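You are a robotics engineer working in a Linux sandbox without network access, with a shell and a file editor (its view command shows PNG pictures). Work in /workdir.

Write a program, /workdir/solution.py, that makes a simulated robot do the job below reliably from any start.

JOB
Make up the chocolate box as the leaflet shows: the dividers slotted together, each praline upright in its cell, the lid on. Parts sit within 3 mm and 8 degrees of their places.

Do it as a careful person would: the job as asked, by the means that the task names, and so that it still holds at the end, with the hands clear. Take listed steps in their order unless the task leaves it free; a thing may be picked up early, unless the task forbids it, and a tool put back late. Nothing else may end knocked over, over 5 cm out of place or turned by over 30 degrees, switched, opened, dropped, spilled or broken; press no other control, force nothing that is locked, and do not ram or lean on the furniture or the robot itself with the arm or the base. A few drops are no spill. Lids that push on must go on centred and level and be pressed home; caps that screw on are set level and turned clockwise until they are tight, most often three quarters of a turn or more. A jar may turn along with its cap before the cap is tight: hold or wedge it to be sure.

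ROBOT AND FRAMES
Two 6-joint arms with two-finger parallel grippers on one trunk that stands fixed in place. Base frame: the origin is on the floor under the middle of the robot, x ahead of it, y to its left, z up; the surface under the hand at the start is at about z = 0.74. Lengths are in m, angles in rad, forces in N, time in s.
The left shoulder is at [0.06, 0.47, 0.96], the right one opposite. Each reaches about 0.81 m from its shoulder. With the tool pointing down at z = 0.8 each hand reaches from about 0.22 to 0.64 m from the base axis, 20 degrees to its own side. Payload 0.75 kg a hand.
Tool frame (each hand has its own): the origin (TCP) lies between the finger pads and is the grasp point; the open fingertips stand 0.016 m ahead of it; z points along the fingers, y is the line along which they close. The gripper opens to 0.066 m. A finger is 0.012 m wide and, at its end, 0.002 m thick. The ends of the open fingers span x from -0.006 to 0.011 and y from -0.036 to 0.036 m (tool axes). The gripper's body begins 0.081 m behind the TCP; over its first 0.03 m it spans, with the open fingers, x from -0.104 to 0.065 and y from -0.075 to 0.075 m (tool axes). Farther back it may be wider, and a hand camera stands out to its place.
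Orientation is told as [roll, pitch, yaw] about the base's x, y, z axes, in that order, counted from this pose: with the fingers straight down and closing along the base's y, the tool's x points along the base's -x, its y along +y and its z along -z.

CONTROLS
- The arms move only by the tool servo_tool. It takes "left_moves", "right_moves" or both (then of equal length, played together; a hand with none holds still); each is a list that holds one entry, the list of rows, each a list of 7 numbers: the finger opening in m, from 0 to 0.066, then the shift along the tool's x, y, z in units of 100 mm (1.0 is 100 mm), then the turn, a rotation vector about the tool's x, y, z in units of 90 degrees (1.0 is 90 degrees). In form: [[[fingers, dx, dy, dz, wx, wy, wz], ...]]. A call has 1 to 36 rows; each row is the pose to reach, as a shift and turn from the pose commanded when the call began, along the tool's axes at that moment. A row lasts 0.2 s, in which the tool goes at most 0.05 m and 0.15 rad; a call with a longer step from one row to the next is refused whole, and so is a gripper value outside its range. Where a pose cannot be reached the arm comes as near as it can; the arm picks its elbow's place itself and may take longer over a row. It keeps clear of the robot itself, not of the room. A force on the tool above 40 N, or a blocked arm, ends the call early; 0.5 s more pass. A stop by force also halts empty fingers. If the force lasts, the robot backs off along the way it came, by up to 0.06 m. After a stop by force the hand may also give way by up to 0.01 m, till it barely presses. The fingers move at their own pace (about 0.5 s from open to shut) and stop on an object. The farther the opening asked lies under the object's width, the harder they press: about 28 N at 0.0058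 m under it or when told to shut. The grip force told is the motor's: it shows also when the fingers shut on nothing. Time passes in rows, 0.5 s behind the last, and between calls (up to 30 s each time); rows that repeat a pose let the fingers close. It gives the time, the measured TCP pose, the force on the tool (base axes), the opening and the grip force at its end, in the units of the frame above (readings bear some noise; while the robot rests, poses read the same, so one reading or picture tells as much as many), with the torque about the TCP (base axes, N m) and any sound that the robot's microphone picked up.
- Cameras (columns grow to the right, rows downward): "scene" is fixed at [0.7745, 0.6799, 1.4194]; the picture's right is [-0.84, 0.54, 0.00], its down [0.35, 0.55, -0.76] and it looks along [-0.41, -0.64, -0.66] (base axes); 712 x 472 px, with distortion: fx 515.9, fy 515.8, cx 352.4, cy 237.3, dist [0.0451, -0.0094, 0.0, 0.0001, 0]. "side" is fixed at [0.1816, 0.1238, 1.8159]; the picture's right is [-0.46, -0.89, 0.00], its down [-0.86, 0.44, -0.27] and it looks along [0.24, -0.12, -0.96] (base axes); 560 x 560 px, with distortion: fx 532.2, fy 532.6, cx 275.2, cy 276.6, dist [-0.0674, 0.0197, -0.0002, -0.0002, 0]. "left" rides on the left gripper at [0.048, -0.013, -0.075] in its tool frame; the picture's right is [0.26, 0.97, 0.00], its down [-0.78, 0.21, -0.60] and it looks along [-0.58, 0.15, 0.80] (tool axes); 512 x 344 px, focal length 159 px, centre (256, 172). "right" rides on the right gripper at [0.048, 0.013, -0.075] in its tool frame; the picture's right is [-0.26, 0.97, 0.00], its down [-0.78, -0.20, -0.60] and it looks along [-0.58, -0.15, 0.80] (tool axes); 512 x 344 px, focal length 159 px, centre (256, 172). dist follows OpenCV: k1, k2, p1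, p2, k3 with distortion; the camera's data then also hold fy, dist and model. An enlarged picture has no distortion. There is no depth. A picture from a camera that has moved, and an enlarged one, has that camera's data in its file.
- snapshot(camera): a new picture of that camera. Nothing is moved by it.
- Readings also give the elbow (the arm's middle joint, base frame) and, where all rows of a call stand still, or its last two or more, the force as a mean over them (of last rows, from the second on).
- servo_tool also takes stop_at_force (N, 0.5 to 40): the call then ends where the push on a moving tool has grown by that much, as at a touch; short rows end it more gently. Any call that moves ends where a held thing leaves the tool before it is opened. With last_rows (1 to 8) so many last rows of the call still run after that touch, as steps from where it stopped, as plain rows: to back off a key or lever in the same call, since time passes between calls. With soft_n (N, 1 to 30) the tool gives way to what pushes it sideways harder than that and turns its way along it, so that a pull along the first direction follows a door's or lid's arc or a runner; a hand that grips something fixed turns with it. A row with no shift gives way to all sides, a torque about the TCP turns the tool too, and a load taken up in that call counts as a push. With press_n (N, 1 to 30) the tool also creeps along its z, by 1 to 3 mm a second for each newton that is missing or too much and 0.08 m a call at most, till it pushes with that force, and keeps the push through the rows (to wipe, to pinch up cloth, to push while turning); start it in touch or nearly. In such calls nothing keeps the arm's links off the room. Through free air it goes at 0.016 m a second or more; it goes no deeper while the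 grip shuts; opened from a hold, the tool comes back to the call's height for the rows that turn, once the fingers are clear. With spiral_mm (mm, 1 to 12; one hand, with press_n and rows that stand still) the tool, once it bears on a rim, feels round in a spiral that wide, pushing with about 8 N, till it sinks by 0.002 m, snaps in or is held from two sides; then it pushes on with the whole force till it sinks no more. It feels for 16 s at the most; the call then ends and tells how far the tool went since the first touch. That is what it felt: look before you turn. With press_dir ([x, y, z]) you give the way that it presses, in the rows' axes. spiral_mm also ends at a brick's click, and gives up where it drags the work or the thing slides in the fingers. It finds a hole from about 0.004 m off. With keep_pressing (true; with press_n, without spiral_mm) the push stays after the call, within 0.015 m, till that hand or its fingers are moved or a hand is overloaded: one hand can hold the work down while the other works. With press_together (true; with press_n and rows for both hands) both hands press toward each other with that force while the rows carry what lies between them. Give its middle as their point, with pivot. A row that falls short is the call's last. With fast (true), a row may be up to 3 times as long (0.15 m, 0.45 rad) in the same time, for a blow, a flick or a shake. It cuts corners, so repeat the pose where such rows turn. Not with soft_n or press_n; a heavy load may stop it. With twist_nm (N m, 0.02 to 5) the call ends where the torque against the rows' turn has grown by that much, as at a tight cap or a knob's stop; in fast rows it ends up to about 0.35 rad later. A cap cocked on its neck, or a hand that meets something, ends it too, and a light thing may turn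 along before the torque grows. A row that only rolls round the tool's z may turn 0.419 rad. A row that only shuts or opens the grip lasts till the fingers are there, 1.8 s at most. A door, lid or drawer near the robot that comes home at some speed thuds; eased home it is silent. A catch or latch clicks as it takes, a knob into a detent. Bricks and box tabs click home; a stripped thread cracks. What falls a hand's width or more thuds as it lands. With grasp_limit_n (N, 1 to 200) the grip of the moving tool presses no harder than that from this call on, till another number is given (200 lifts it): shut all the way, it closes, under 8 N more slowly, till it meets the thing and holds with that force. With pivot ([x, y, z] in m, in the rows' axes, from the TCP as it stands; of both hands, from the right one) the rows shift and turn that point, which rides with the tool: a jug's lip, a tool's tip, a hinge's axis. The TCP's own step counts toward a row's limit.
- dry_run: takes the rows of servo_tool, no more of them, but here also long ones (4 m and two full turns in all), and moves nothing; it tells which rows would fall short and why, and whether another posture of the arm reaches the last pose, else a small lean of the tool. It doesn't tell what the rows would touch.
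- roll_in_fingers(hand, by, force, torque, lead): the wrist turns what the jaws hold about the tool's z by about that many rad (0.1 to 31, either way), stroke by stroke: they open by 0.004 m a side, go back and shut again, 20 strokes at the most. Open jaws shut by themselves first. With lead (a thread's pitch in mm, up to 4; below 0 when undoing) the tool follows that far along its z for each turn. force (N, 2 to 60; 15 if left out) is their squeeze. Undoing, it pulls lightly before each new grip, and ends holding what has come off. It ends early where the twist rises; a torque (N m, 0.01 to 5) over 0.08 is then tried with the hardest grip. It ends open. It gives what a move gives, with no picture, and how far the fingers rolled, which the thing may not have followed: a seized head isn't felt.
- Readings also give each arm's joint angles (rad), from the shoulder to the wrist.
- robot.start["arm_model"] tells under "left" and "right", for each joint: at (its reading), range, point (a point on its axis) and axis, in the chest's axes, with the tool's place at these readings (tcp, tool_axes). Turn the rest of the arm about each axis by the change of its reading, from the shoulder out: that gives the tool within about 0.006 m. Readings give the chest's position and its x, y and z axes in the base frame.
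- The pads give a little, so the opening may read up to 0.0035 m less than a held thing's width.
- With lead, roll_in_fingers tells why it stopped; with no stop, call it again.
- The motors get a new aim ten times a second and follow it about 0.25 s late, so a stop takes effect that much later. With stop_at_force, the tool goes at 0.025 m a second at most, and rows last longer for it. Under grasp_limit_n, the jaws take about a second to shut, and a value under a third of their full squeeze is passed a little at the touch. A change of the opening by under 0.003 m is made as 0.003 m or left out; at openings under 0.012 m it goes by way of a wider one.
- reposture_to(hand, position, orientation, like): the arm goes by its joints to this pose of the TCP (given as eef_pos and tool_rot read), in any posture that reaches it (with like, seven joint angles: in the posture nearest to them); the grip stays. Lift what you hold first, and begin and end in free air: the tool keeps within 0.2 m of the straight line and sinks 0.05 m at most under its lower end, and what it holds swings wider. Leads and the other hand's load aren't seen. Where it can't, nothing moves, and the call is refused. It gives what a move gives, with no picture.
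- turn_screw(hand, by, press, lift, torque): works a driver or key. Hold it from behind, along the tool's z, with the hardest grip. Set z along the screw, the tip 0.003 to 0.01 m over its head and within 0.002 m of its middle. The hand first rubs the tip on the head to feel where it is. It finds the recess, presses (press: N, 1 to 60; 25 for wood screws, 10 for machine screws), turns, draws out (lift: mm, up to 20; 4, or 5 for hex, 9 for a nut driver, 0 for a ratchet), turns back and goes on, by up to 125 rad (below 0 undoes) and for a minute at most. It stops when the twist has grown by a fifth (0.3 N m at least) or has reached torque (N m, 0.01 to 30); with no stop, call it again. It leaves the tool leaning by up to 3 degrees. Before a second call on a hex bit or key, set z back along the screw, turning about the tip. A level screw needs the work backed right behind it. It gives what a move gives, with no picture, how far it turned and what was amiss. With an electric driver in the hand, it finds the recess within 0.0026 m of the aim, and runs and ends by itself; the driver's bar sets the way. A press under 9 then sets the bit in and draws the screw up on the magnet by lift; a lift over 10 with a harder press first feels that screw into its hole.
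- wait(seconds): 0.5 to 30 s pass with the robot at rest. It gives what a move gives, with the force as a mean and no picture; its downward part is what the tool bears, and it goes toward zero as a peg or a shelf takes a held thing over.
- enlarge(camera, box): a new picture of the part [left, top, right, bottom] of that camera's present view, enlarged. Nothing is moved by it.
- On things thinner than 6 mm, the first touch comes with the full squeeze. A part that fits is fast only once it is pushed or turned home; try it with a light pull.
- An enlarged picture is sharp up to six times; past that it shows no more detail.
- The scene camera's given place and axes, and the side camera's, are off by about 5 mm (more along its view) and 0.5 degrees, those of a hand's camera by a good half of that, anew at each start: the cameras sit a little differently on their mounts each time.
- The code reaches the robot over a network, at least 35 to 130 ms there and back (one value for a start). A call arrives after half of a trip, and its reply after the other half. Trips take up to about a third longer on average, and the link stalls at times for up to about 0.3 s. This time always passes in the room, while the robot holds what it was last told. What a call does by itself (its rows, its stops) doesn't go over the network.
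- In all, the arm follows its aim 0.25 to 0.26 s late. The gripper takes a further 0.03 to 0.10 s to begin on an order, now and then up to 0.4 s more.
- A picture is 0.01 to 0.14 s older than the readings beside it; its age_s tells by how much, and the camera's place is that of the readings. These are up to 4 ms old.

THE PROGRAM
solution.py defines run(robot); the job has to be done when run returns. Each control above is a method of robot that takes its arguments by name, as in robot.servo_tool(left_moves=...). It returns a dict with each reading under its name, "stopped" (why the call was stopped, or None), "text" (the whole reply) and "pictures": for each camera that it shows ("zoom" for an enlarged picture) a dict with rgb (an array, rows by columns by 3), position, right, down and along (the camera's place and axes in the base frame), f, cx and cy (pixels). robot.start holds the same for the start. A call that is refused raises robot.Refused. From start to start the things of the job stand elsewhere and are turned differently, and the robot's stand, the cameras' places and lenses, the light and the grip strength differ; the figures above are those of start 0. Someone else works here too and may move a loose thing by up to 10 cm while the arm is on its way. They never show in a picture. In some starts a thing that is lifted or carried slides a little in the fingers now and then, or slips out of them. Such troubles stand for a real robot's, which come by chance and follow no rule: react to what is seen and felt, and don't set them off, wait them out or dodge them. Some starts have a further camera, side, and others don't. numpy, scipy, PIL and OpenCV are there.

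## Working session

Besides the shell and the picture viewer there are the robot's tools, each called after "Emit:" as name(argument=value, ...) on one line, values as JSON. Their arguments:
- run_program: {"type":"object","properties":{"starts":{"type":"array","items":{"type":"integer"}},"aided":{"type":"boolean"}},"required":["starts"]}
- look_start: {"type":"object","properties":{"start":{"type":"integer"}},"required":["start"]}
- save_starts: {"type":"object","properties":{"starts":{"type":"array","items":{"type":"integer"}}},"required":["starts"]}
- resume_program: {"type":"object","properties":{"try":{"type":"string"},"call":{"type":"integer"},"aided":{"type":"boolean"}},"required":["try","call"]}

Start 0 reads:
t: 0.0
left_eef_pos: [0.3349, 0.1112, 1.0301]
left_tool_rot: [0.014, 0.01, -0.004]
left_wrist_force: [-0.7, 0.8, 0.0]
left_ft_torque: [-0.01, -0.06, -0.02]
left_finger_gap: 0.0659
left_grip_force: 0.0
left_joint angles: [0.916, 0.337, 0.0, 1.211, 0.0, 1.609, 0.913]
left_elbow: [0.1538, 0.3469, 1.2231]
right_eef_pos: [0.35, -0.2271, 0.9786]
right_tool_rot: [-0.008, 0.01, 0.004]
right_wrist_force: [-1.1, -0.1, 0.4]
right_ft_torque: [0.03, -0.03, -0.02]
right_finger_gap: 0.0659
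right_grip_force: 0.0
right_joint angles: [0.698, 0.105, 0.0, 1.716, 0.0, 1.337, 0.693]
right_elbow: [0.129, -0.4118, 1.2519]
chest position: [0.0, 0.0001, 0.96]
chest axes: [[1.0, 0.0004, 0.0], [-0.0004, 1.0, 0.0], [0.0, 0.0, 1.0]]
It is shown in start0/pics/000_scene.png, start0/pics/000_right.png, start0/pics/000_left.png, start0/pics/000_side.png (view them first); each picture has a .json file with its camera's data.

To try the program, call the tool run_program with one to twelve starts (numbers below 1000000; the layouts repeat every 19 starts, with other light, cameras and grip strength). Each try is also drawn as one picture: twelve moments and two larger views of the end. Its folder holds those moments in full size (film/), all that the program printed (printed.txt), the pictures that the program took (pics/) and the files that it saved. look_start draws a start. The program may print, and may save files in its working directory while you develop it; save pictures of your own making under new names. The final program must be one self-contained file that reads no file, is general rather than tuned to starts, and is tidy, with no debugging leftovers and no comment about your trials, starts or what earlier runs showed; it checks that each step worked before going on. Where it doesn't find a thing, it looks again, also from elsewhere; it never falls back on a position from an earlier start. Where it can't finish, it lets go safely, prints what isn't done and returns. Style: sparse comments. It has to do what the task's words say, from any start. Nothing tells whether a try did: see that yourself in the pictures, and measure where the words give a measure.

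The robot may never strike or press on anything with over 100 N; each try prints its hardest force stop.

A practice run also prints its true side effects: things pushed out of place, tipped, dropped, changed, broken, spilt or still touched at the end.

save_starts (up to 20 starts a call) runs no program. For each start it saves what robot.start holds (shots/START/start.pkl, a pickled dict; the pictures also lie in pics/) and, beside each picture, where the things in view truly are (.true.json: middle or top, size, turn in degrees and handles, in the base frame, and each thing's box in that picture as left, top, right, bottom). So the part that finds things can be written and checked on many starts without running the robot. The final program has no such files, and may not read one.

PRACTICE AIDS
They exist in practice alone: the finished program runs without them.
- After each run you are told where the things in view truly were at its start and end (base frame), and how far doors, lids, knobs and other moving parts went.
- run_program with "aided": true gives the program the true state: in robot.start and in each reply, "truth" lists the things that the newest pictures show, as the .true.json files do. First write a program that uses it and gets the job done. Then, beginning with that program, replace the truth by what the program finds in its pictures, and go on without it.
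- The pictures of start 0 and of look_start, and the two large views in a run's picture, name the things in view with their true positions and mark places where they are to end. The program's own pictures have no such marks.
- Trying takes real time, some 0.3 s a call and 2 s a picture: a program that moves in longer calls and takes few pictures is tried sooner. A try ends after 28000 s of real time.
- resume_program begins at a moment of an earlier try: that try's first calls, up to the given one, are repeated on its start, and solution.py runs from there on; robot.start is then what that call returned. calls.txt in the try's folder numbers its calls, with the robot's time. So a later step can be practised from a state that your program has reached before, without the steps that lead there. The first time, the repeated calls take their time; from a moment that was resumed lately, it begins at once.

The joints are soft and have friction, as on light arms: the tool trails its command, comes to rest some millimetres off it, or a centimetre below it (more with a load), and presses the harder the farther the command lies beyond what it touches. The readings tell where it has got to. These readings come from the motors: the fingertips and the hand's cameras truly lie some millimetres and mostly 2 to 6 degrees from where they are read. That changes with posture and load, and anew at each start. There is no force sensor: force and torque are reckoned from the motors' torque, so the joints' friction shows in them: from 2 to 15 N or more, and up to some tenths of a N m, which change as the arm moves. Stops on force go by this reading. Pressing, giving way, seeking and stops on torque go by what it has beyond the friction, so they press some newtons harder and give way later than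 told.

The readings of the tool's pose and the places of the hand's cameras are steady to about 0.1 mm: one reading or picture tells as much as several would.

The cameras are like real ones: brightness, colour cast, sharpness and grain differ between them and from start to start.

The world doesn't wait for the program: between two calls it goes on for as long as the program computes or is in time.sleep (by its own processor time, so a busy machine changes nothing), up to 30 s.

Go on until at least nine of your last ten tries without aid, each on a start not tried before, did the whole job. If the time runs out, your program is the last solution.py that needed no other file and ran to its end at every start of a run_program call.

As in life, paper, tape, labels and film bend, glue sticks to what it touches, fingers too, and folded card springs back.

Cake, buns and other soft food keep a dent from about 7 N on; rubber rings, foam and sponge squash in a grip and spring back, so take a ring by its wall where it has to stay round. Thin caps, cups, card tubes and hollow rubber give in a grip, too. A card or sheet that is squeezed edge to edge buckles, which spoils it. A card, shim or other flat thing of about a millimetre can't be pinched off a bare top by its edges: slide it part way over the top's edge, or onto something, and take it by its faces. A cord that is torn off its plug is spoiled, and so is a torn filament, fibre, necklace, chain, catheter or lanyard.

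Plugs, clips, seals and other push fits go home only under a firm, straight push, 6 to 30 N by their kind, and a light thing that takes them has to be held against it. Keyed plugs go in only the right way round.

```bash
cd /workdir; ls -laR . | head -60; nproc; free -g; python3 -c "import cv2, scipy, numpy; print(cv2.__version__, scipy.__version__, numpy.__version__)"
```

```text
.:
total 16
drwxr-xr-x  4 agent agent 4096 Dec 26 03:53 .
drwxr-xr-x 22 root  root  4096 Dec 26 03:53 ..
drwxr-xr-x  2 agent agent 4096 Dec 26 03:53 pics
drwxr-xr-x  3 agent agent 4096 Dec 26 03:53 start0

./pics:
total 8
drwxr-xr-x 2 agent agent 4096 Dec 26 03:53 .
drwxr-xr-x 4 agent agent 4096 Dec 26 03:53 ..

./start0:
total 12
drwxr-xr-x 3 agent agent 4096 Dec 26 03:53 .
drwxr-xr-x 4 agent agent 4096 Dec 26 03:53 ..
drwxr-xr-x 2 agent agent 4096 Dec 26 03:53 pics

./start0/pics:
total 1552
drwxr-xr-x 2 agent agent   4096 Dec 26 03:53 .
drwxr-xr-x 3 agent agent   4096 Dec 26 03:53 ..
-rw-r--r-- 1 agent agent    197 Jan  1  1970 000_left.json
-rw-r--r-- 1 agent agent 301688 Jan  1  1970 000_left.png
-rw-r--r-- 1 agent agent    201 Jan  1  1970 000_right.json
-rw-r--r-- 1 agent agent 255391 Jan  1  1970 000_right.png
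-rw-r--r-- 1 agent agent    273 Jan  1  1970 000_scene.json
-rw-r--r-- 1 agent agent 580927 Jan  1  1970 000_scene.png
-rw-r--r-- 1 agent agent    278 Jan  1  1970 000_side.json
-rw-r--r-- 1 agent agent 417934 Jan  1  1970 000_side.png
2
               total        used        free      shared  buff/cache   available
Mem:               3           0           3           0           0           3
Swap:              0           0           0
4.12.0 1.16.1 2.3.5
```

View /workdir/start0/pics/000_scene.png

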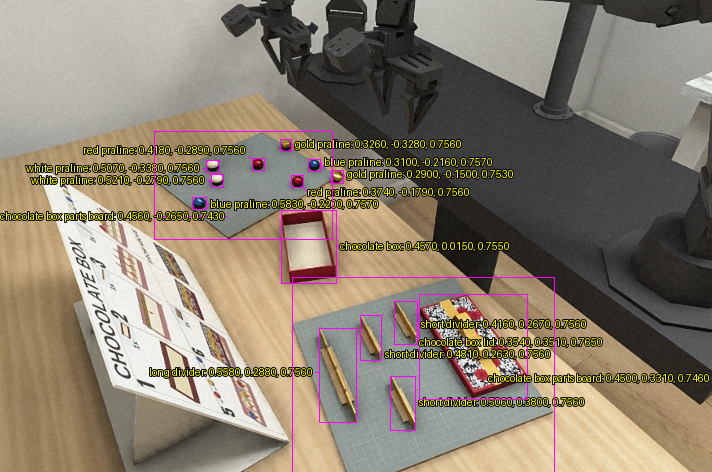

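View /workdir/start0/pics/000_right.png

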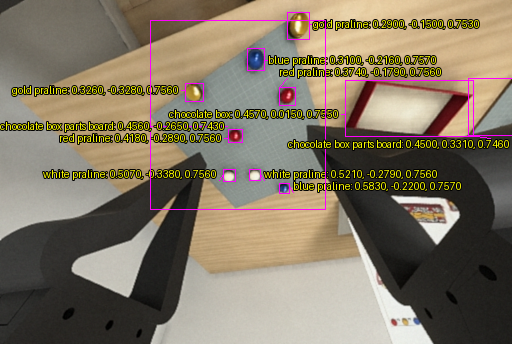

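View /workdir/start0/pics/000_left.png

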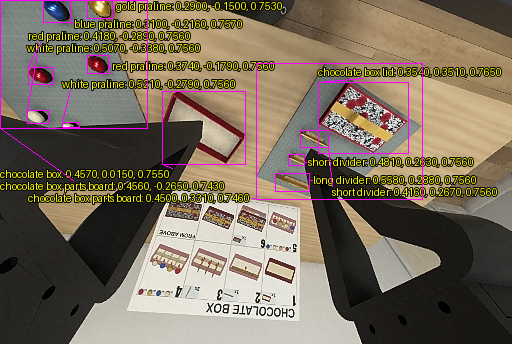

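View /workdir/start0/pics/000_side.png

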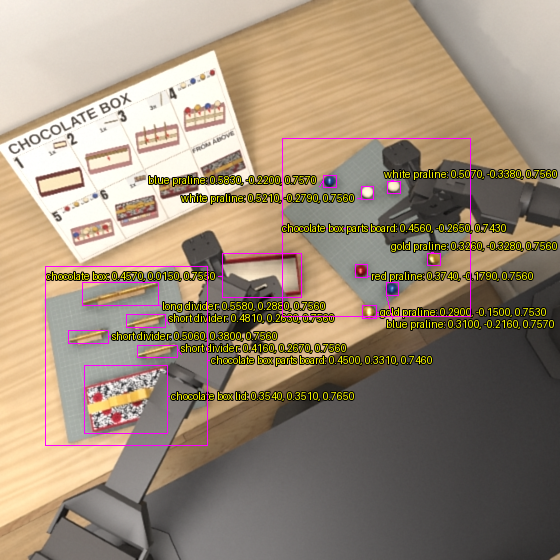

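Emit:
save_starts(starts=[0,1,2,3,4,5,6,7,8,9,10,11,12,13,14,15,16,17,18])

```text
shots/0: start.pkl, pics/000_scene.true.json, pics/000_right.true.json, pics/000_left.true.json, pics/000_side.true.json
shots/1: start.pkl, pics/000_scene.true.json, pics/000_right.true.json, pics/000_left.true.json, pics/000_side.true.json
shots/2: start.pkl, pics/000_scene.true.json, pics/000_right.true.json, pics/000_left.true.json, pics/000_side.true.json
shots/3: start.pkl, pics/000_scene.true.json, pics/000_right.true.json, pics/000_left.true.json, pics/000_side.true.json
shots/4: start.pkl, pics/000_scene.true.json, pics/000_right.true.json, pics/000_left.true.json, pics/000_side.true.json
shots/5: start.pkl, pics/000_scene.true.json, pics/000_right.true.json, pics/000_left.true.json, pics/000_side.true.json
shots/6: start.pkl, pics/000_scene.true.json, pics/000_right.true.json, pics/000_left.true.json, pics/000_side.true.json
shots/7: start.pkl, pics/000_scene.true.json, pics/000_right.true.json, pics/000_left.true.json, pics/000_side.true.json
shots/8: start.pkl, pics/000_scene.true.json, pics/000_right.true.json, pics/000_left.true.json, pics/000_side.true.json
shots/9: start.pkl, pics/000_scene.true.json, pics/000_right.true.json, pics/000_left.true.json, pics/000_side.true.json
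shots/10: start.pkl, pics/000_scene.true.json, pics/000_right.true.json, pics/000_left.true.json, pics/000_side.true.json
shots/11: start.pkl, pics/000_scene.true.json, pics/000_right.true.json, pics/000_left.true.json, pics/000_side.true.json
shots/12: start.pkl, pics/000_scene.true.json, pics/000_right.true.json, pics/000_left.true.json, pics/000_side.true.json
shots/13: start.pkl, pics/000_scene.true.json, pics/000_right.true.json, pics/000_left.true.json, pics/000_side.true.json
shots/14: start.pkl, pics/000_scene.true.json, pics/000_right.true.json, pics/000_left.true.json, pics/000_side.true.json
shots/15: start.pkl, pics/000_scene.true.json, pics/000_right.true.json, pics/000_left.true.json, pics/000_side.true.json
shots/16: start.pkl, pics/000_scene.true.json, pics/000_right.true.json, pics/000_left.true.json, pics/000_side.true.json
shots/17: start.pkl, pics/000_scene.true.json, pics/000_right.true.json, pics/000_left.true.json, pics/000_side.true.json
shots/18: start.pkl, pics/000_scene.true.json, pics/000_right.true.json, pics/000_left.true.json, pics/000_side.true.json
```

```bash
cd /workdir; cat start0/pics/*.json; ls -R shots | head -40
```

```text
{"position": [0.2875, 0.0987, 1.1052], "right": [-0.2538, 0.9671, 0.0158], "down": [0.7821, 0.1956, 0.5916], "along": [0.5692, 0.1624, -0.806], "f": 159.4, "cx": 256.0, "cy": 172.0, "age_s": 0.038}{"position": [0.3023, -0.2133, 1.0526], "right": [0.2515, 0.9678, -0.0113], "down": [0.7832, -0.1966, 0.5898], "along": [0.5686, -0.1572, -0.8075], "f": 159.4, "cx": 256.0, "cy": 172.0, "age_s": 0.034}{"position": [0.7745, 0.6799, 1.4194], "right": [-0.8406, 0.5417, 0.0], "down": [0.3548, 0.5507, -0.7556], "along": [-0.4093, -0.6351, -0.6551], "f": 515.9, "cx": 352.4, "cy": 237.3, "fy": 515.8, "dist": [0.0451, -0.0094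, 0.0, 0.0001, 0], "model": "radial", "age_s": 0.061}{"position": [0.1816, 0.1238, 1.8159], "right": [-0.4604, -0.8877, 0.0], "down": [-0.8554, 0.4437, -0.2672], "along": [0.2372, -0.123, -0.9636], "f": 532.2, "cx": 275.2, "cy": 276.6, "fy": 532.6, "dist": [-0.0674, 0.0197, -0.0002, -0.0002, 0], "model": "radial", "age_s": 0.062}shots:
0
1
10
11
12
13
14
15
16
17
18
2
3
4
5
6
7
8
9

shots/0:
pics
start.pkl

shots/0/pics:
000_left.json
000_left.png
000_left.true.json
000_right.json
000_right.png
000_right.true.json
000_scene.json
000_scene.png
000_scene.true.json
000_side.json
000_side.png
000_side.true.json

shots/1:
```

```bash
cd /workdir; cat shots/0/pics/000_scene.true.json; echo; python3 -c "
import pickle
s=pickle.load(open('shots/0/start.pkl','rb'))
for k,v in s.items():
    if k=='pictures':
        for c,p in v.items(): print(c,{a:(b if a!='rgb' else b.shape) for a,b in p.items()})
    else: print(k,':',v)
"
```

```text
{"time_s": 0.0, "things": [{"name": "chocolate box", "centre": [0.457, 0.015, 0.755], "size": [0.163, 0.083, 0.03], "yaw": -112.0, "tilt": 0, "foot_top_z": [0.74, 0.77], "box": [281, 210, 336, 283]}, {"name": "long divider", "centre": [0.558, 0.288, 0.756], "size": [0.157, 0.002, 0.021], "yaw": -102.0, "tilt": 0, "foot_top_z": [0.746, 0.767], "box": [319, 328, 356, 422]}, {"name": "short divider", "centre": [0.506, 0.38, 0.756], "size": [0.077, 0.002, 0.021], "yaw": -102.0, "tilt": 0, "foot_top_z": [0.746, 0.767], "box": [390, 376, 415, 430]}, {"name": "short divider", "centre": [0.481, 0.263, 0.756], "size": [0.077, 0.002, 0.021], "yaw": -102.0, "tilt": 0, "foot_top_z": [0.746, 0.767], "box": [360, 315, 381, 360]}, {"name": "short divider", "centre": [0.416, 0.267, 0.756], "size": [0.077, 0.002, 0.021], "yaw": -102.0, "tilt": 0, "foot_top_z":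 [0.746, 0.767], "box": [394, 301, 417, 344]}, {"name": "red praline", "centre": [0.374, -0.179, 0.756], "size": [0.026, 0.026, 0.021], "yaw": -118.0, "tilt": 0, "foot_top_z": [0.746, 0.767], "box": [291, 175, 303, 187]}, {"name": "gold praline", "centre": [0.29, -0.15, 0.753], "size": [0.026, 0.026, 0.02], "yaw": -178.0, "tilt": 25, "foot_top_z": [0.738, 0.769], "box": [331, 170, 343, 183]}, {"name": "blue praline", "centre": [0.31, -0.216, 0.757], "size": [0.026, 0.026, 0.023], "yaw": -153.0, "tilt": 0, "foot_top_z": [0.746, 0.769], "box": [308, 159, 320, 171]}, {"name": "white praline", "centre": [0.507, -0.338, 0.756], "size": [0.026, 0.026, 0.021], "yaw": 77.0, "tilt": 0, "foot_top_z": [0.746, 0.767], "box": [206, 160, 219, 172]}, {"name": "blue praline", "centre": [0.583, -0.22, 0.757], "size": [0.026, 0.026, 0.023], "yaw": -34.0, "tilt": 0, "foot_top_z": [0.746, 0.769], "box": [192, 197, 206, 209]}, {"name": "white praline", "centre": [0.521, -0.279, 0.756], "size": [0.026, 0.026, 0.021], "yaw": 93.0, "tilt": 0, "foot_top_z": [0.746, 0.767], "box": [211, 174, 223, 187]}, {"name": "gold praline", "centre": [0.326, -0.328, 0.756], "size": [0.026, 0.026, 0.02], "yaw": 179.0, "tilt": 0, "foot_top_z": [0.746, 0.766], "box": [280, 139, 291, 151]}, {"name": "red praline", "centre": [0.418, -0.289, 0.756], "size": [0.026, 0.026, 0.021], "yaw": 136.0, "tilt": 0, "foot_top_z": [0.746, 0.767], "box": [252, 158, 264, 170]}, {"name": "chocolate box lid", "centre": [0.354, 0.351, 0.765], "size": [0.168, 0.088, 0.038], "yaw": -102.0, "tilt": 0, "foot_top_z": [0.746, 0.784], "box": [419, 294, 527, 399]}, {"name": "chocolate box parts board", "centre": [0.456, -0.265, 0.743], "size": [0.28, 0.3, 0.006], "yaw": -77.0, "tilt": 0, "foot_top_z": [0.74, 0.746], "box": [154, 131, 332, 239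]}, {"name": "chocolate box parts board", "centre": [0.45, 0.331, 0.746], "size": [0.28, 0.3, 0.012], "yaw": -102.0, "tilt": 0, "foot_top_z": [0.74, 0.752], "box": [292, 277, 554, 479]}]}
stopped : None
text : t: 0.0
left_eef_pos: [0.3349, 0.1112, 1.0301]
left_tool_rot: [0.014, 0.01, -0.004]
left_wrist_force: [-0.7, 0.8, 0.0]
left_ft_torque: [-0.01, -0.06, -0.02]
left_finger_gap: 0.0659
left_grip_force: 0.0
left_joint angles: [0.916, 0.337, 0.0, 1.211, 0.0, 1.609, 0.913]
left_elbow: [0.1538, 0.3469, 1.2231]
right_eef_pos: [0.35, -0.2271, 0.9786]
right_tool_rot: [-0.008, 0.01, 0.004]
right_wrist_force: [-1.1, -0.1, 0.4]
right_ft_torque: [0.03, -0.03, -0.02]
right_finger_gap: 0.0659
right_grip_force: 0.0
right_joint angles: [0.698, 0.105, 0.0, 1.716, 0.0, 1.337, 0.693]
right_elbow: [0.129, -0.4118, 1.2519]
chest position: [0.0, 0.0001, 0.96]
chest axes: [[1.0, 0.0004, 0.0], [-0.0004, 1.0, 0.0], [0.0, 0.0, 1.0]]
t : 0.0
left_eef_pos : [0.3349, 0.1112, 1.0301]
left_tool_rot : [0.014, 0.01, -0.004]
left_wrist_force : [-0.7, 0.8, 0.0]
left_ft_torque : [-0.01, -0.06, -0.02]
left_finger_gap : 0.0659
left_grip_force : 0.0
left_joint angles : [0.916, 0.337, 0.0, 1.211, 0.0, 1.609, 0.913]
left_elbow : [0.1538, 0.3469, 1.2231]
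right_eef_pos : [0.35, -0.2271, 0.9786]
right_tool_rot : [-0.008, 0.01, 0.004]
right_wrist_force : [-1.1, -0.1, 0.4]
right_ft_torque : [0.03, -0.03, -0.02]
right_finger_gap : 0.0659
right_grip_force : 0.0
right_joint angles : [0.698, 0.105, 0.0, 1.716, 0.0, 1.337, 0.693]
right_elbow : [0.129, -0.4118, 1.2519]
chest position : [0.0, 0.0001, 0.96]
chest axes : [[1.0, 0.0004, 0.0], [-0.0004, 1.0, 0.0], [0.0, 0.0, 1.0]]
scene {'position': array([0.7745, 0.6799, 1.4194]), 'right': array([-0.8406,  0.5417,  0.    ]), 'down': array([ 0.3548,  0.5507, -0.7556]), 'along': array([-0.4093, -0.6351, -0.6551]), 'f': 515.9, 'cx': 352.4, 'cy': 237.3, 'fy': 515.8, 'dist': array([ 0.0451, -0.0094,  0.    ,  0.0001,  0.    ]), 'model': 'radial', 'age_s': 0.061, 'rgb': (472, 712, 3)}
right {'position': array([ 0.3023, -0.2133,  1.0526]), 'right': array([ 0.2515,  0.9678, -0.0113]), 'down': array([ 0.7832, -0.1966,  0.5898]), 'along': array([ 0.5686, -0.1572, -0.8075]), 'f': 159.4, 'cx': 256.0, 'cy': 172.0, 'age_s': 0.034, 'rgb': (344, 512, 3)}
left {'position': array([0.2875, 0.0987, 1.1052]), 'right': array([-0.2538,  0.9671,  0.0158]), 'down': array([0.7821, 0.1956, 0.5916]), 'along': array([ 0.5692,  0.1624, -0.806 ]), 'f': 159.4, 'cx': 256.0, 'cy': 172.0, 'age_s': 0.038, 'rgb': (344, 512, 3)}
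side {'position': array([0.1816, 0.1238, 1.8159]), 'right': array([-0.4604, -0.8877,  0.    ]), 'down': array([-0.8554,  0.4437, -0.2672]), 'along': array([ 0.2372, -0.123 , -0.9636]), 'f': 532.2, 'cx': 275.2, 'cy': 276.6, 'fy': 532.6, 'dist': array([-0.0674,  0.0197, -0.0002, -0.0002,  0.    ]), 'model': 'radial', 'age_s': 0.062, 'rgb': (560, 560, 3)}
arm_model : {'left': {'at': [0.917, 0.33755, 0.0, 1.21196, 0.00017, 1.60919, 0.91298], 'range': [[-3.05433, 3.05433], [-1.81514, 1.22173], [0.0, 0.0], [0.03491, 3.10669], [-3.05433, 3.05433], [-1.8326, 2.19911], [-3.05433, 3.05433]], 'point': [[0.06, 0.47, -0.048], [0.06, 0.47, 0.0], [0.06, 0.47, 0.0], [0.1546, 0.3465, 0.2633], [0.2762, 0.1878, 0.2676], [0.337, 0.1084, 0.2697], [0.3359, 0.1098, 0.165]], 'axis': [[0.0, 0.0, -1.0], [0.7938, 0.6082, 0.0], [0.0, 0.0, 0.0], [0.7938, 0.6082, 0.0], [-0.608, 0.7936, -0.0212], [0.7938, 0.6082, -0.0003], [0.0106, -0.0134, 0.9999]], 'slides': [False, False, False, False, False, False, False], 'tcp': [0.335, 0.1111, 0.07], 'tool_axes': [[-0.9999, 0.0032, 0.0099], [0.0033, 0.9999, 0.0134], [-0.0098, 0.0134, -0.9999]]}, 'right': {'at': [0.69761, 0.1042, 0.0, 1.71583, 0.00052, 1.3364, 0.69324], 'range': [[-3.05433, 3.05433], [-1.81514, 1.22173], [0.0, 0.0], [0.03491, 3.10669], [-3.05433, 3.05433], [-1.8326, 2.19911], [-3.05433, 3.05433]], 'point': [[0.06, -0.47, -0.0481], [0.06, -0.47, 0.0], [0.06, -0.47, 0.0], [0.1293, -0.4119, 0.2922], [0.2779, -0.2874, 0.2428], [0.3521, -0.2252, 0.2182], [0.3509, -0.2261, 0.1134]], 'axis': [[0.0, 0.0, 1.0], [-0.6423, 0.7664, 0.0], [0.0, 0.0, 0.0], [-0.6423, 0.7664, 0.0], [0.7427, 0.6225, -0.2467], [-0.6423, 0.7665, 0.0004], [-0.0117, -0.0092, -0.9999]], 'slides': [False, False, False, False, False, False, False], 'tcp': [0.3499, -0.227, 0.0185], 'tool_axes':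 [[-0.9999, -0.0034, 0.0109], [-0.0035, 1.0, -0.0092], [-0.0109, -0.0092, -0.9999]]}}
```

```bash
cd /workdir; mkdir -p v; python3 -c "
import cv2,numpy as np
for cam in ['scene','side']:
  ims=[]
  for i in range(19):
    im=cv2.imread(f'shots/{i}/pics/000_{cam}.png')
    if im is None: im=np.zeros((400,600,3),np.uint8)
    print(cam,i,im.shape)
    im=cv2.resize(im,(600,400 if cam=='scene' else 500))
    cv2.putText(im,str(i),(5,30),0,1,(0,255,0),2)
    ims.append(im)
  ims.append(ims[0]*0);ims.append(ims[0]*0)
  cv2.imwrite(f'v/{cam}_a.png',np.vstack([np.hstack(ims[3*r:3*r+3]) for r in range(3)]))
  cv2.imwrite(f'v/{cam}_b.png',np.vstack([np.hstack(ims[3*r:3*r+3]) for r in range(3,7)]))
"
```

```text
scene 0 (472, 712, 3)
scene 1 (472, 712, 3)
scene 2 (472, 712, 3)
scene 3 (472, 712, 3)
scene 4 (472, 712, 3)
scene 5 (472, 712, 3)
scene 6 (472, 712, 3)
scene 7 (472, 712, 3)
scene 8 (472, 712, 3)
scene 9 (472, 712, 3)
scene 10 (472, 712, 3)
scene 11 (472, 712, 3)
scene 12 (472, 712, 3)
scene 13 (472, 712, 3)
scene 14 (472, 712, 3)
scene 15 (472, 712, 3)
scene 16 (472, 712, 3)
scene 17 (472, 712, 3)
scene 18 (472, 712, 3)
side 0 (560, 560, 3)
side 1 (560, 560, 3)
side 2 (560, 560, 3)
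side 3 (560, 560, 3)
side 4 (560, 560, 3)
side 5 (560, 560, 3)
side 6 (560, 560, 3)
side 7 (560, 560, 3)
side 8 (560, 560, 3)
side 9 (560, 560, 3)
side 10 (560, 560, 3)
side 11 (560, 560, 3)
side 12 (560, 560, 3)
side 13 (560, 560, 3)
side 14 (560, 560, 3)
side 15 (560, 560, 3)
side 16 (560, 560, 3)
side 17 (560, 560, 3)
side 18 (560, 560, 3)
```

View /workdir/v/scene_a.png

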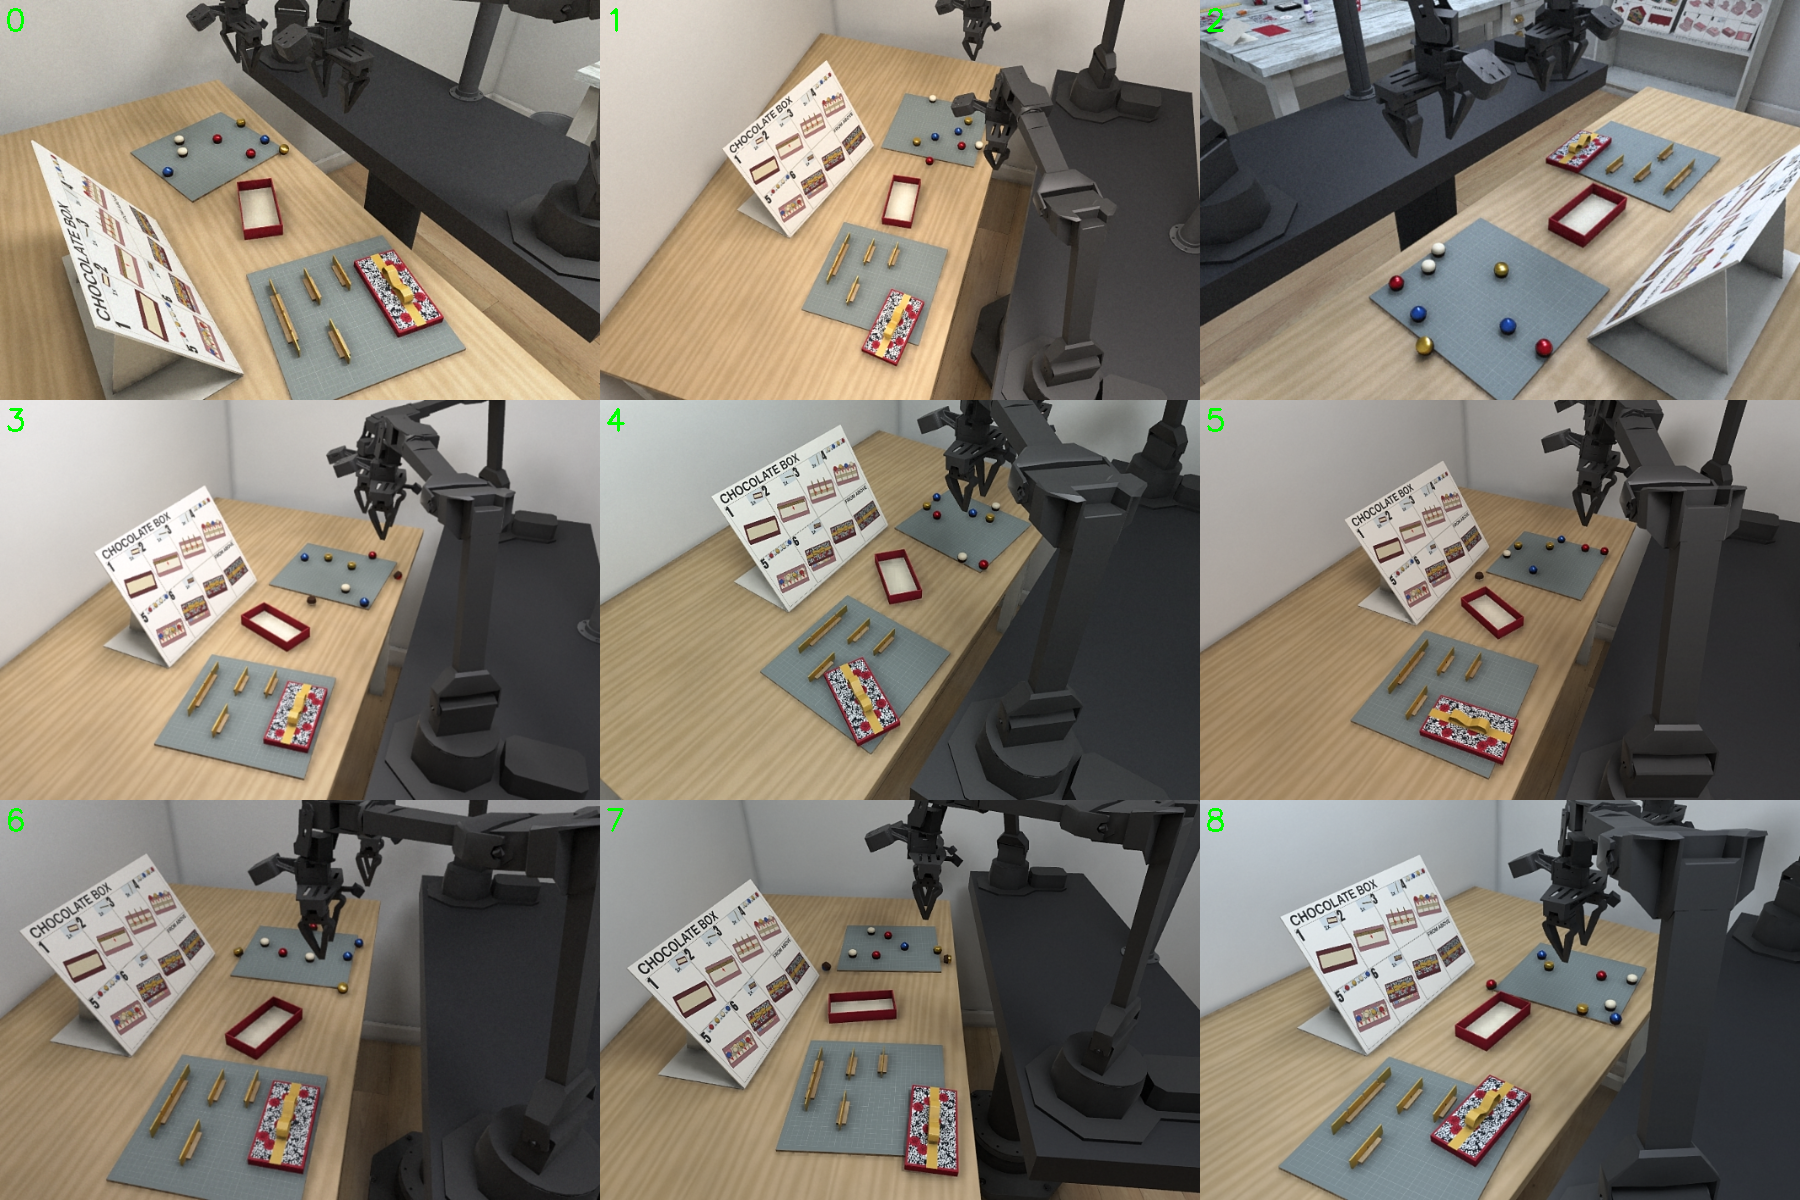

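View /workdir/v/scene_b.png

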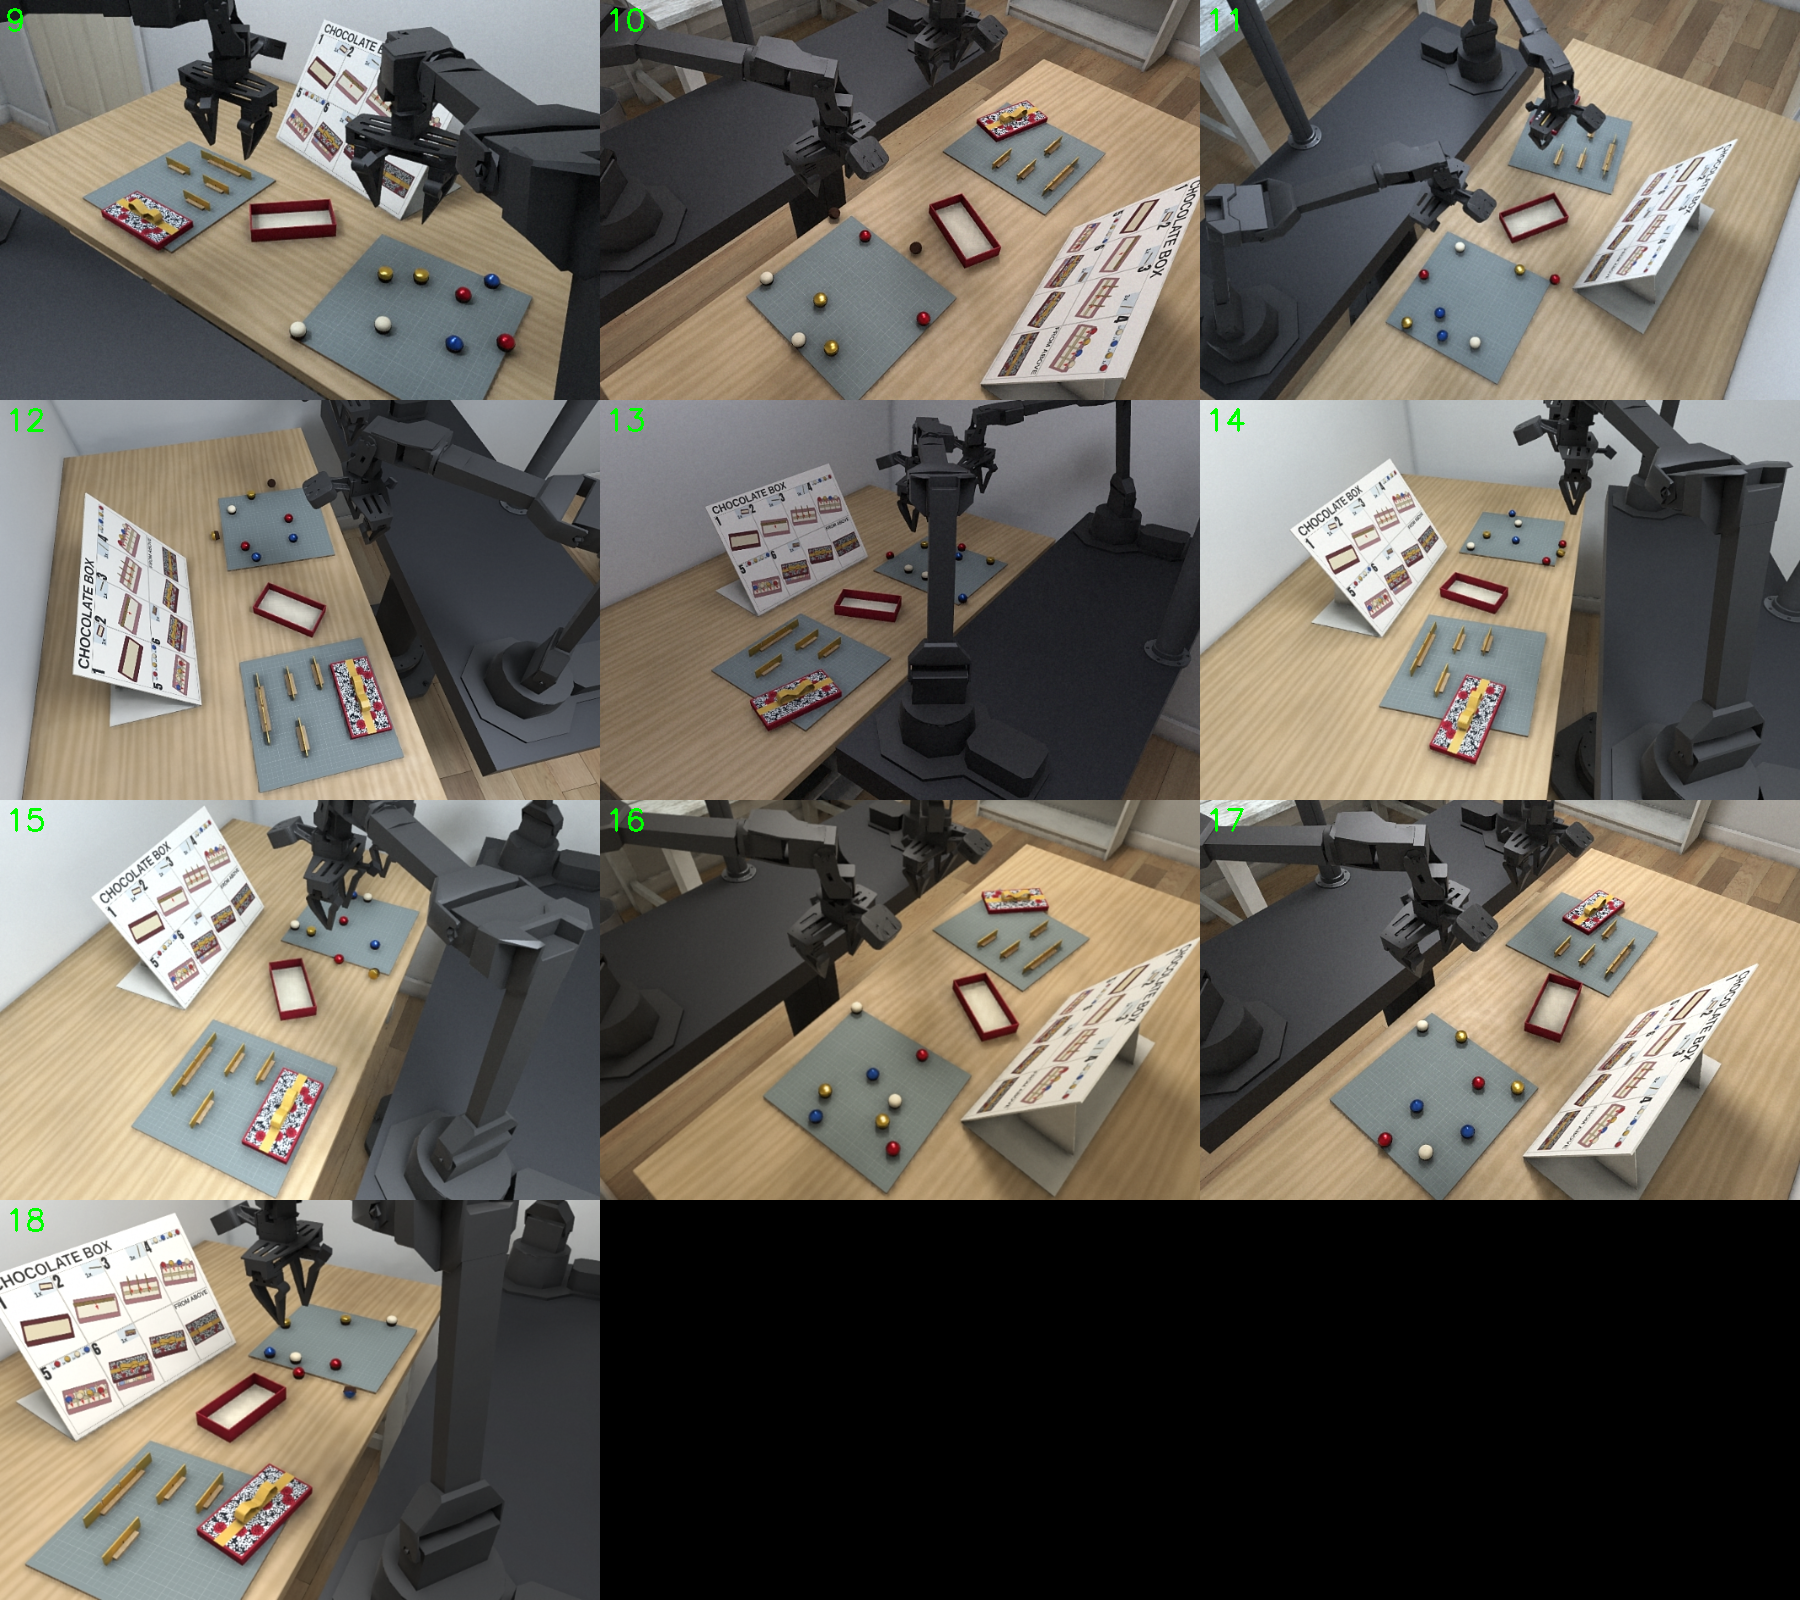

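```bash
cd /workdir; cat > truth.py <<'E'
import json,glob
def truth(i):
    out=[]
    for f in sorted(glob.glob(f'/workdir/shots/{i}/pics/*.true.json')):
        for t in json.load(open(f))['things']:
            if not any(o['name']==t['name'] and o['centre']==t['centre'] for o in out): out.append(t)
    return out
E
python3 -c "
from truth import truth
import pickle
for i in range(19):
    T=truth(i)
    s=pickle.load(open(f'shots/{i}/start.pkl','rb'))
    g=lambda n:[t for t in T if t['name']==n]
    f=lambda t:'(%.3f,%.3f,%.3f y%d t%d)'%(*t['centre'],t['yaw'],t['tilt'])
    print(i,'box',*map(f,g('chocolate box')),'long',*map(f,g('long divider')),'lid',*map(f,g('chocolate box lid')), 'n',len(T))
    print('    odd:',[t['name'][:4]+f(t) for t in T if 'praline' in t['name'] and (t['tilt']>0 or t['centre'][2]<0.7545)], set(k for t in T for k in t)-{'name','centre','size','yaw','tilt','foot_top_z','box'}, set(tuple(t['size']) for t in T)-set(tuple(t['size']) for t in truth(0)))
"
```

```text
0 box (0.457,0.015,0.755 y-112 t0) long (0.558,0.288,0.756 y-102 t0) lid (0.354,0.351,0.765 y-102 t0) n 16
    odd: ['gold(0.290,-0.150,0.753 y-178 t25)'] set() set()
1 box (0.522,0.037,0.755 y97 t0) long (0.621,0.271,0.756 y-90 t0) lid (0.424,0.406,0.765 y-96 t0) n 16
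    odd: ['red (0.489,-0.145,0.750 y105 t0)'] set() set()
2 box (0.465,0.044,0.755 y-91 t0) long (0.550,0.292,0.756 y-90 t0) lid (0.312,0.249,0.764 y93 t4) n 16
    odd: ['gold(0.449,-0.388,0.753 y-113 t23)'] set() set()
3 box (0.515,0.121,0.755 y157 t0) long (0.574,0.383,0.756 y-86 t0) lid (0.360,0.387,0.765 y-86 t0) n 15
    odd: ['red (0.270,-0.236,0.751 y93 t126)', 'whit(0.466,-0.023,0.750 y-46 t180)'] set() set()
4 box (0.498,0.150,0.755 y138 t0) long (0.539,0.391,0.756 y-93 t0) lid (0.363,0.488,0.765 y-29 t0) n 16
    odd: [] set() set()
5 box (0.491,0.096,0.755 y-26 t0) long (0.571,0.342,0.756 y-87 t0) lid (0.374,0.418,0.765 y-174 t0) n 15
    odd: ['whit(0.597,-0.032,0.750 y165 t180)'] set() set()
6 box (0.502,0.140,0.755 y-114 t0) long (0.613,0.370,0.756 y-90 t0) lid (0.399,0.379,0.765 y91 t0) n 16
    odd: ['gold(0.356,-0.039,0.753 y-109 t19)', 'blue(0.339,-0.269,0.755 y108 t23)', 'gold(0.659,-0.154,0.753 y170 t19)', 'red (0.483,-0.337,0.754 y-6 t27)'] set() set()
7 box (0.497,0.159,0.755 y-170 t0) long (0.563,0.400,0.756 y-89 t0) lid (0.323,0.502,0.764 y88 t4) n 16
    odd: ['gold(0.275,-0.088,0.752 y93 t91)', 'blue(0.625,-0.021,0.750 y-8 t137)'] set() set()
8 box (0.507,0.097,0.755 y-91 t0) long (0.558,0.419,0.756 y-80 t0) lid (0.364,0.331,0.765 y91 t0) n 16
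    odd: ['red (0.596,-0.018,0.754 y32 t22)'] set() set()
9 box (0.505,0.096,0.755 y133 t0) long (0.573,0.339,0.756 y-91 t0) lid (0.338,0.328,0.765 y-91 t0) n 16
    odd: [] set() set()
10 box (0.496,0.033,0.755 y158 t0) long (0.563,0.320,0.756 y-90 t0) lid (0.359,0.414,0.765 y73 t0) n 16
    odd: ['blue(0.259,-0.131,0.750 y100 t137)', 'blue(0.454,-0.073,0.750 y12 t137)'] set() set()
11 box (0.428,0.139,0.755 y-126 t0) long (0.517,0.431,0.756 y-79 t0) lid (0.303,0.510,0.765 y91 t0) n 16
    odd: ['red (0.558,0.011,0.754 y-88 t22)'] set() set()
12 box (0.456,0.142,0.755 y141 t0) long (0.567,0.371,0.756 y-90 t0) lid (0.354,0.393,0.765 y-90 t0) n 16
    odd: ['gold(0.607,-0.147,0.752 y84 t91)', 'whit(0.409,-0.325,0.752 y-66 t130)'] set() set()
13 box (0.482,0.147,0.755 y25 t0) long (0.575,0.392,0.756 y-90 t0) lid (0.383,0.506,0.765 y72 t0) n 16
    odd: ['red (0.604,-0.107,0.754 y-56 t27)'] set() set()
14 box (0.506,0.000,0.755 y168 t0) long (0.562,0.222,0.756 y-90 t0) lid (0.411,0.367,0.765 y84 t0) n 16
    odd: ['red (0.300,-0.305,0.754 y68 t21)', 'gold(0.301,-0.250,0.753 y-170 t21)'] set() set()
15 box (0.475,0.146,0.755 y-54 t0) long (0.563,0.420,0.756 y-90 t0) lid (0.350,0.440,0.765 y-90 t0) n 16
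    odd: ['gold(0.314,0.015,0.752 y179 t76)', 'red (0.411,0.004,0.754 y-44 t23)'] set() set()
16 box (0.522,0.086,0.755 y147 t0) long (0.551,0.313,0.756 y-99 t0) lid (0.382,0.475,0.765 y-135 t0) n 16
    odd: [] set() set()
17 box (0.468,0.045,0.755 y-76 t0) long (0.515,0.274,0.756 y-90 t0) lid (0.373,0.399,0.765 y83 t0) n 16
    odd: [] set() set()
18 box (0.489,0.162,0.755 y78 t0) long (0.556,0.430,0.756 y-89 t0) lid (0.340,0.374,0.765 y-101 t0) n 16
    odd: ['blue(0.322,0.029,0.750 y-91 t137)', 'red (0.443,0.010,0.750 y117 t0)'] set() set()
```

```bash
cd /workdir; cat > solution.py <<'E'
import numpy as np, cv2
def proj(c,p):
    d=np.array(p)-c['position']; z=d@c['along']
    return np.array([c['cx']+c['f']*(d@c['right'])/z, c['cy']+c['f']*(d@c['down'])/z])
def run(robot):
    s=robot.start
    print(s['truth'])
    for cam in ['scene','side']:
        c=s['pictures'][cam]
        for name,p,r in [('leaf',(0.72,0.1,0.85),0.22)]+[(t['name'],t['centre'],max(t['size'])*0.7) for t in s['truth'] if 'board' not in t['name'] and ('praline' not in t['name'] or t['tilt']>0)]:
            u=proj(c,p); h=max(r*c['f']/np.linalg.norm(np.array(p)-c['position']),20)
            try:
                z=robot.enlarge(camera=cam,box=[int(max(0,u[0]-h)),int(max(0,u[1]-h)),int(u[0]+h),int(u[1]+h)])
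                pic=z['pictures']['zoom']
                print(cam,name,u,h,pic['rgb'].shape,{k:v for k,v in pic.items() if k!='rgb'})
            except robot.Refused as e: print(e)
    print(z['text'])
E
```

```text
(no output)
```

Emit:
run_program(starts=[3], aided=true)

```text
start 3: the program ran to its end; ended at 1 s after 18 calls; force stops 0; side effects: none; picture: runs/002_start3/film.png
truly, at the start (base frame, m): chocolate box middle [0.515, 0.121, 0.755], turned 157.0 degrees; long divider middle [0.574, 0.383, 0.756], turned -86.0 degrees; short divider middle [0.499, 0.457, 0.756], turned -86.0 degrees; short divider middle [0.507, 0.338, 0.756], turned -86.0 degrees; short divider middle [0.443, 0.323, 0.756], turned -86.0 degrees; red praline middle [0.27, -0.236, 0.751], turned 93.0 degrees; gold praline middle [0.491, -0.261, 0.756], turned 99.0 degrees; blue praline middle [0.329, -0.06, 0.757], turned -134.0 degrees; white praline middle [0.466, -0.023, 0.75], turned -46.0 degrees; blue praline middle [0.56, -0.239, 0.757], turned 115.0 degrees; white praline middle [0.394, -0.108, 0.756], turned 106.0 degrees; gold praline middle [0.41, -0.236, 0.756], turned -143.0 degrees; red praline middle [0.367, -0.323, 0.756], turned 57.0 degrees; chocolate box lid middle [0.36, 0.387, 0.765], turned -86.0 degrees; chocolate box parts board middle [0.451, -0.199, 0.743], turned -95.0 degrees
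truly, at the end (base frame, m): chocolate box middle [0.515, 0.121, 0.755], turned 157.0 degrees; long divider middle [0.574, 0.383, 0.756], turned -86.0 degrees; short divider middle [0.499, 0.457, 0.756], turned -86.0 degrees; short divider middle [0.507, 0.338, 0.756], turned -86.0 degrees; short divider middle [0.443, 0.323, 0.756], turned -86.0 degrees; red praline middle [0.27, -0.236, 0.751], turned 93.0 degrees; gold praline middle [0.491, -0.261, 0.756], turned 99.0 degrees; blue praline middle [0.329, -0.06, 0.757], turned -134.0 degrees; white praline middle [0.466, -0.023, 0.75], turned -46.0 degrees; blue praline middle [0.56, -0.239, 0.757], turned 115.0 degrees; white praline middle [0.394, -0.108, 0.756], turned 106.0 degrees; gold praline middle [0.41, -0.236, 0.756], turned -143.0 degrees; red praline middle [0.367, -0.323, 0.756], turned 57.0 degrees; chocolate box lid middle [0.36, 0.387, 0.765], turned -86.0 degrees; chocolate box parts board middle [0.451, -0.199, 0.743], turned -95.0 degrees
68688] 52.85210671486622 (560, 560, 3) {'position': array([0.1892, 0.1004, 1.7832]), 'right': array([-0.1415, -0.9899,  0.    ]), 'down': array([-0.9506,  0.1359, -0.2791]), 'along': array([ 0.2762, -0.0395, -0.9603]), 'f': 2634.7, 'cx': 444.9, 'cy': 330.7, 'age_s': 0.032}
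side long divider [120.79301371 257.79827611] 48.48208074129471 (560, 560, 3) {'position': array([0.1892, 0.1004, 1.7832]), 'right': array([-0.1415, -0.9899,  0.    ]), 'down': array([-0.9506,  0.1359, -0.2791]), 'along': array([ 0.2762, -0.0395, -0.9603]), 'f': 2825.9, 'cx': 1162.5, 'cy': 389.2, 'age_s': 0.025}
side short divider [ 87.75483429 295.8046217 ] 23.822383554527907 (560, 560, 3) {'position': array([0.1892, 0.1004, 1.7832]), 'right': array([-0.1415, -0.9899,  0.    ]), 'down': array([-0.9506,  0.1359, -0.2791]), 'along': array([ 0.2762, -0.0395, -0.9603]), 'f': 5656.6, 'cx': 2431.4, 'cy': 69.3, 'age_s': 0.052}
side short divider [143.72091381 284.52185023] 24.45913221506716 (560, 560, 3) {'position': array([0.1892, 0.1004, 1.7832]), 'right': array([-0.1415, -0.9899,  0.    ]), 'down': array([-0.9506,  0.1359, -0.2791]), 'along': array([ 0.2762, -0.0395, -0.9603]), 'f': 5627.8, 'cx': 1770.3, 'cy': 195.6, 'age_s': 0.046}
side short divider [152.97795339 312.69488455] 24.909863530788833 (560, 560, 3) {'position': array([0.1892, 0.1004, 1.7832]), 'right': array([-0.1415, -0.9899,  0.    ]), 'down': array([-0.9506,  0.1359, -0.2791]), 'along': array([ 0.2762, -0.0395, -0.9603]), 'f': 5552.3, 'cx': 1649.8, 'cy': -115.7, 'age_s': 0.039}
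side red praline [431.69004167 357.16982159] 20 (560, 560, 3) {'position': array([0.1892, 0.1004, 1.7832]), 'right': array([-0.1415, -0.9899,  0.    ]), 'down': array([-0.9506,  0.1359, -0.2791]), 'along': array([ 0.2762, -0.0395, -0.9603]), 'f': 6808.9, 'cx': -1862.2, 'cy': -825.1, 'age_s': 0.033}
side white praline [313.82879255 280.54263233] 20 (560, 560, 3) {'position': array([0.1892, 0.1004, 1.7832]), 'right': array([-0.1415, -0.9899,  0.    ]), 'down': array([-0.9506,  0.1359, -0.2791]), 'along': array([ 0.2762, -0.0395, -0.9603]), 'f': 6996.1, 'cx': -249.9, 'cy': 231.9, 'age_s': 0.036}
side chocolate box lid [123.42455247 355.8544359 ] 54.84505931588071 (560, 560, 3) {'position': array([0.1892, 0.1004, 1.7832]), 'right': array([-0.1415, -0.9899,  0.    ]), 'down': array([-0.9506,  0.1359, -0.2791]), 'along': array([ 0.2762, -0.0395, -0.9603]), 'f': 2475.1, 'cx': 1042.4, 'cy': -115.9, 'age_s': 0.04}
4.95 times; it has an f, cx and cy of its own
```

```bash
cd /workdir; ls -R runs/002_start3; cat runs/002_start3/calls.txt | head -5; python3 -c "
import cv2,glob,numpy as np
fs=sorted(glob.glob('runs/002_start3/pics/*zoom*.png'))
ims=[cv2.resize(cv2.imread(f),(500,500)) for f in fs]
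while len(ims)%3: ims.append(ims[0]*0)
cv2.imwrite('v/z1.png',np.vstack([np.hstack(ims[3*r:3*r+3]) for r in range(3)]))
cv2.imwrite('v/z2.png',np.vstack([np.hstack(ims[3*r:3*r+3]) for r in range(3,6)]))
"
```

```text
runs/002_start3:
calls.txt
film
film.png
pics
printed.txt
solution.py

runs/002_start3/film:
00_0s.png
01_0s.png
02_0s.png
03_0s.png
04_0s.png
05_0s.png
06_1s.png
07_1s.png
08_1s.png
09_1s.png
10_1s.png
11_1s.png

runs/002_start3/pics:
000_left.json
000_left.png
000_right.json
000_right.png
000_scene.json
000_scene.png
000_side.json
000_side.png
001_zoom.json
001_zoom.png
002_zoom.json
002_zoom.png
003_zoom.json
003_zoom.png
004_zoom.json
004_zoom.png
005_zoom.json
005_zoom.png
006_zoom.json
006_zoom.png
007_zoom.json
007_zoom.png
008_zoom.json
008_zoom.png
009_zoom.json
009_zoom.png
010_zoom.json
010_zoom.png
011_zoom.json
011_zoom.png
012_zoom.json
012_zoom.png
013_zoom.json
013_zoom.png
014_zoom.json
014_zoom.png
015_zoom.json
015_zoom.png
016_zoom.json
016_zoom.png
017_zoom.json
017_zoom.png
018_zoom.json
018_zoom.png
1 0.1 s enlarge
2 0.1 s enlarge
3 0.2 s enlarge
4 0.2 s enlarge
5 0.3 s enlarge
```

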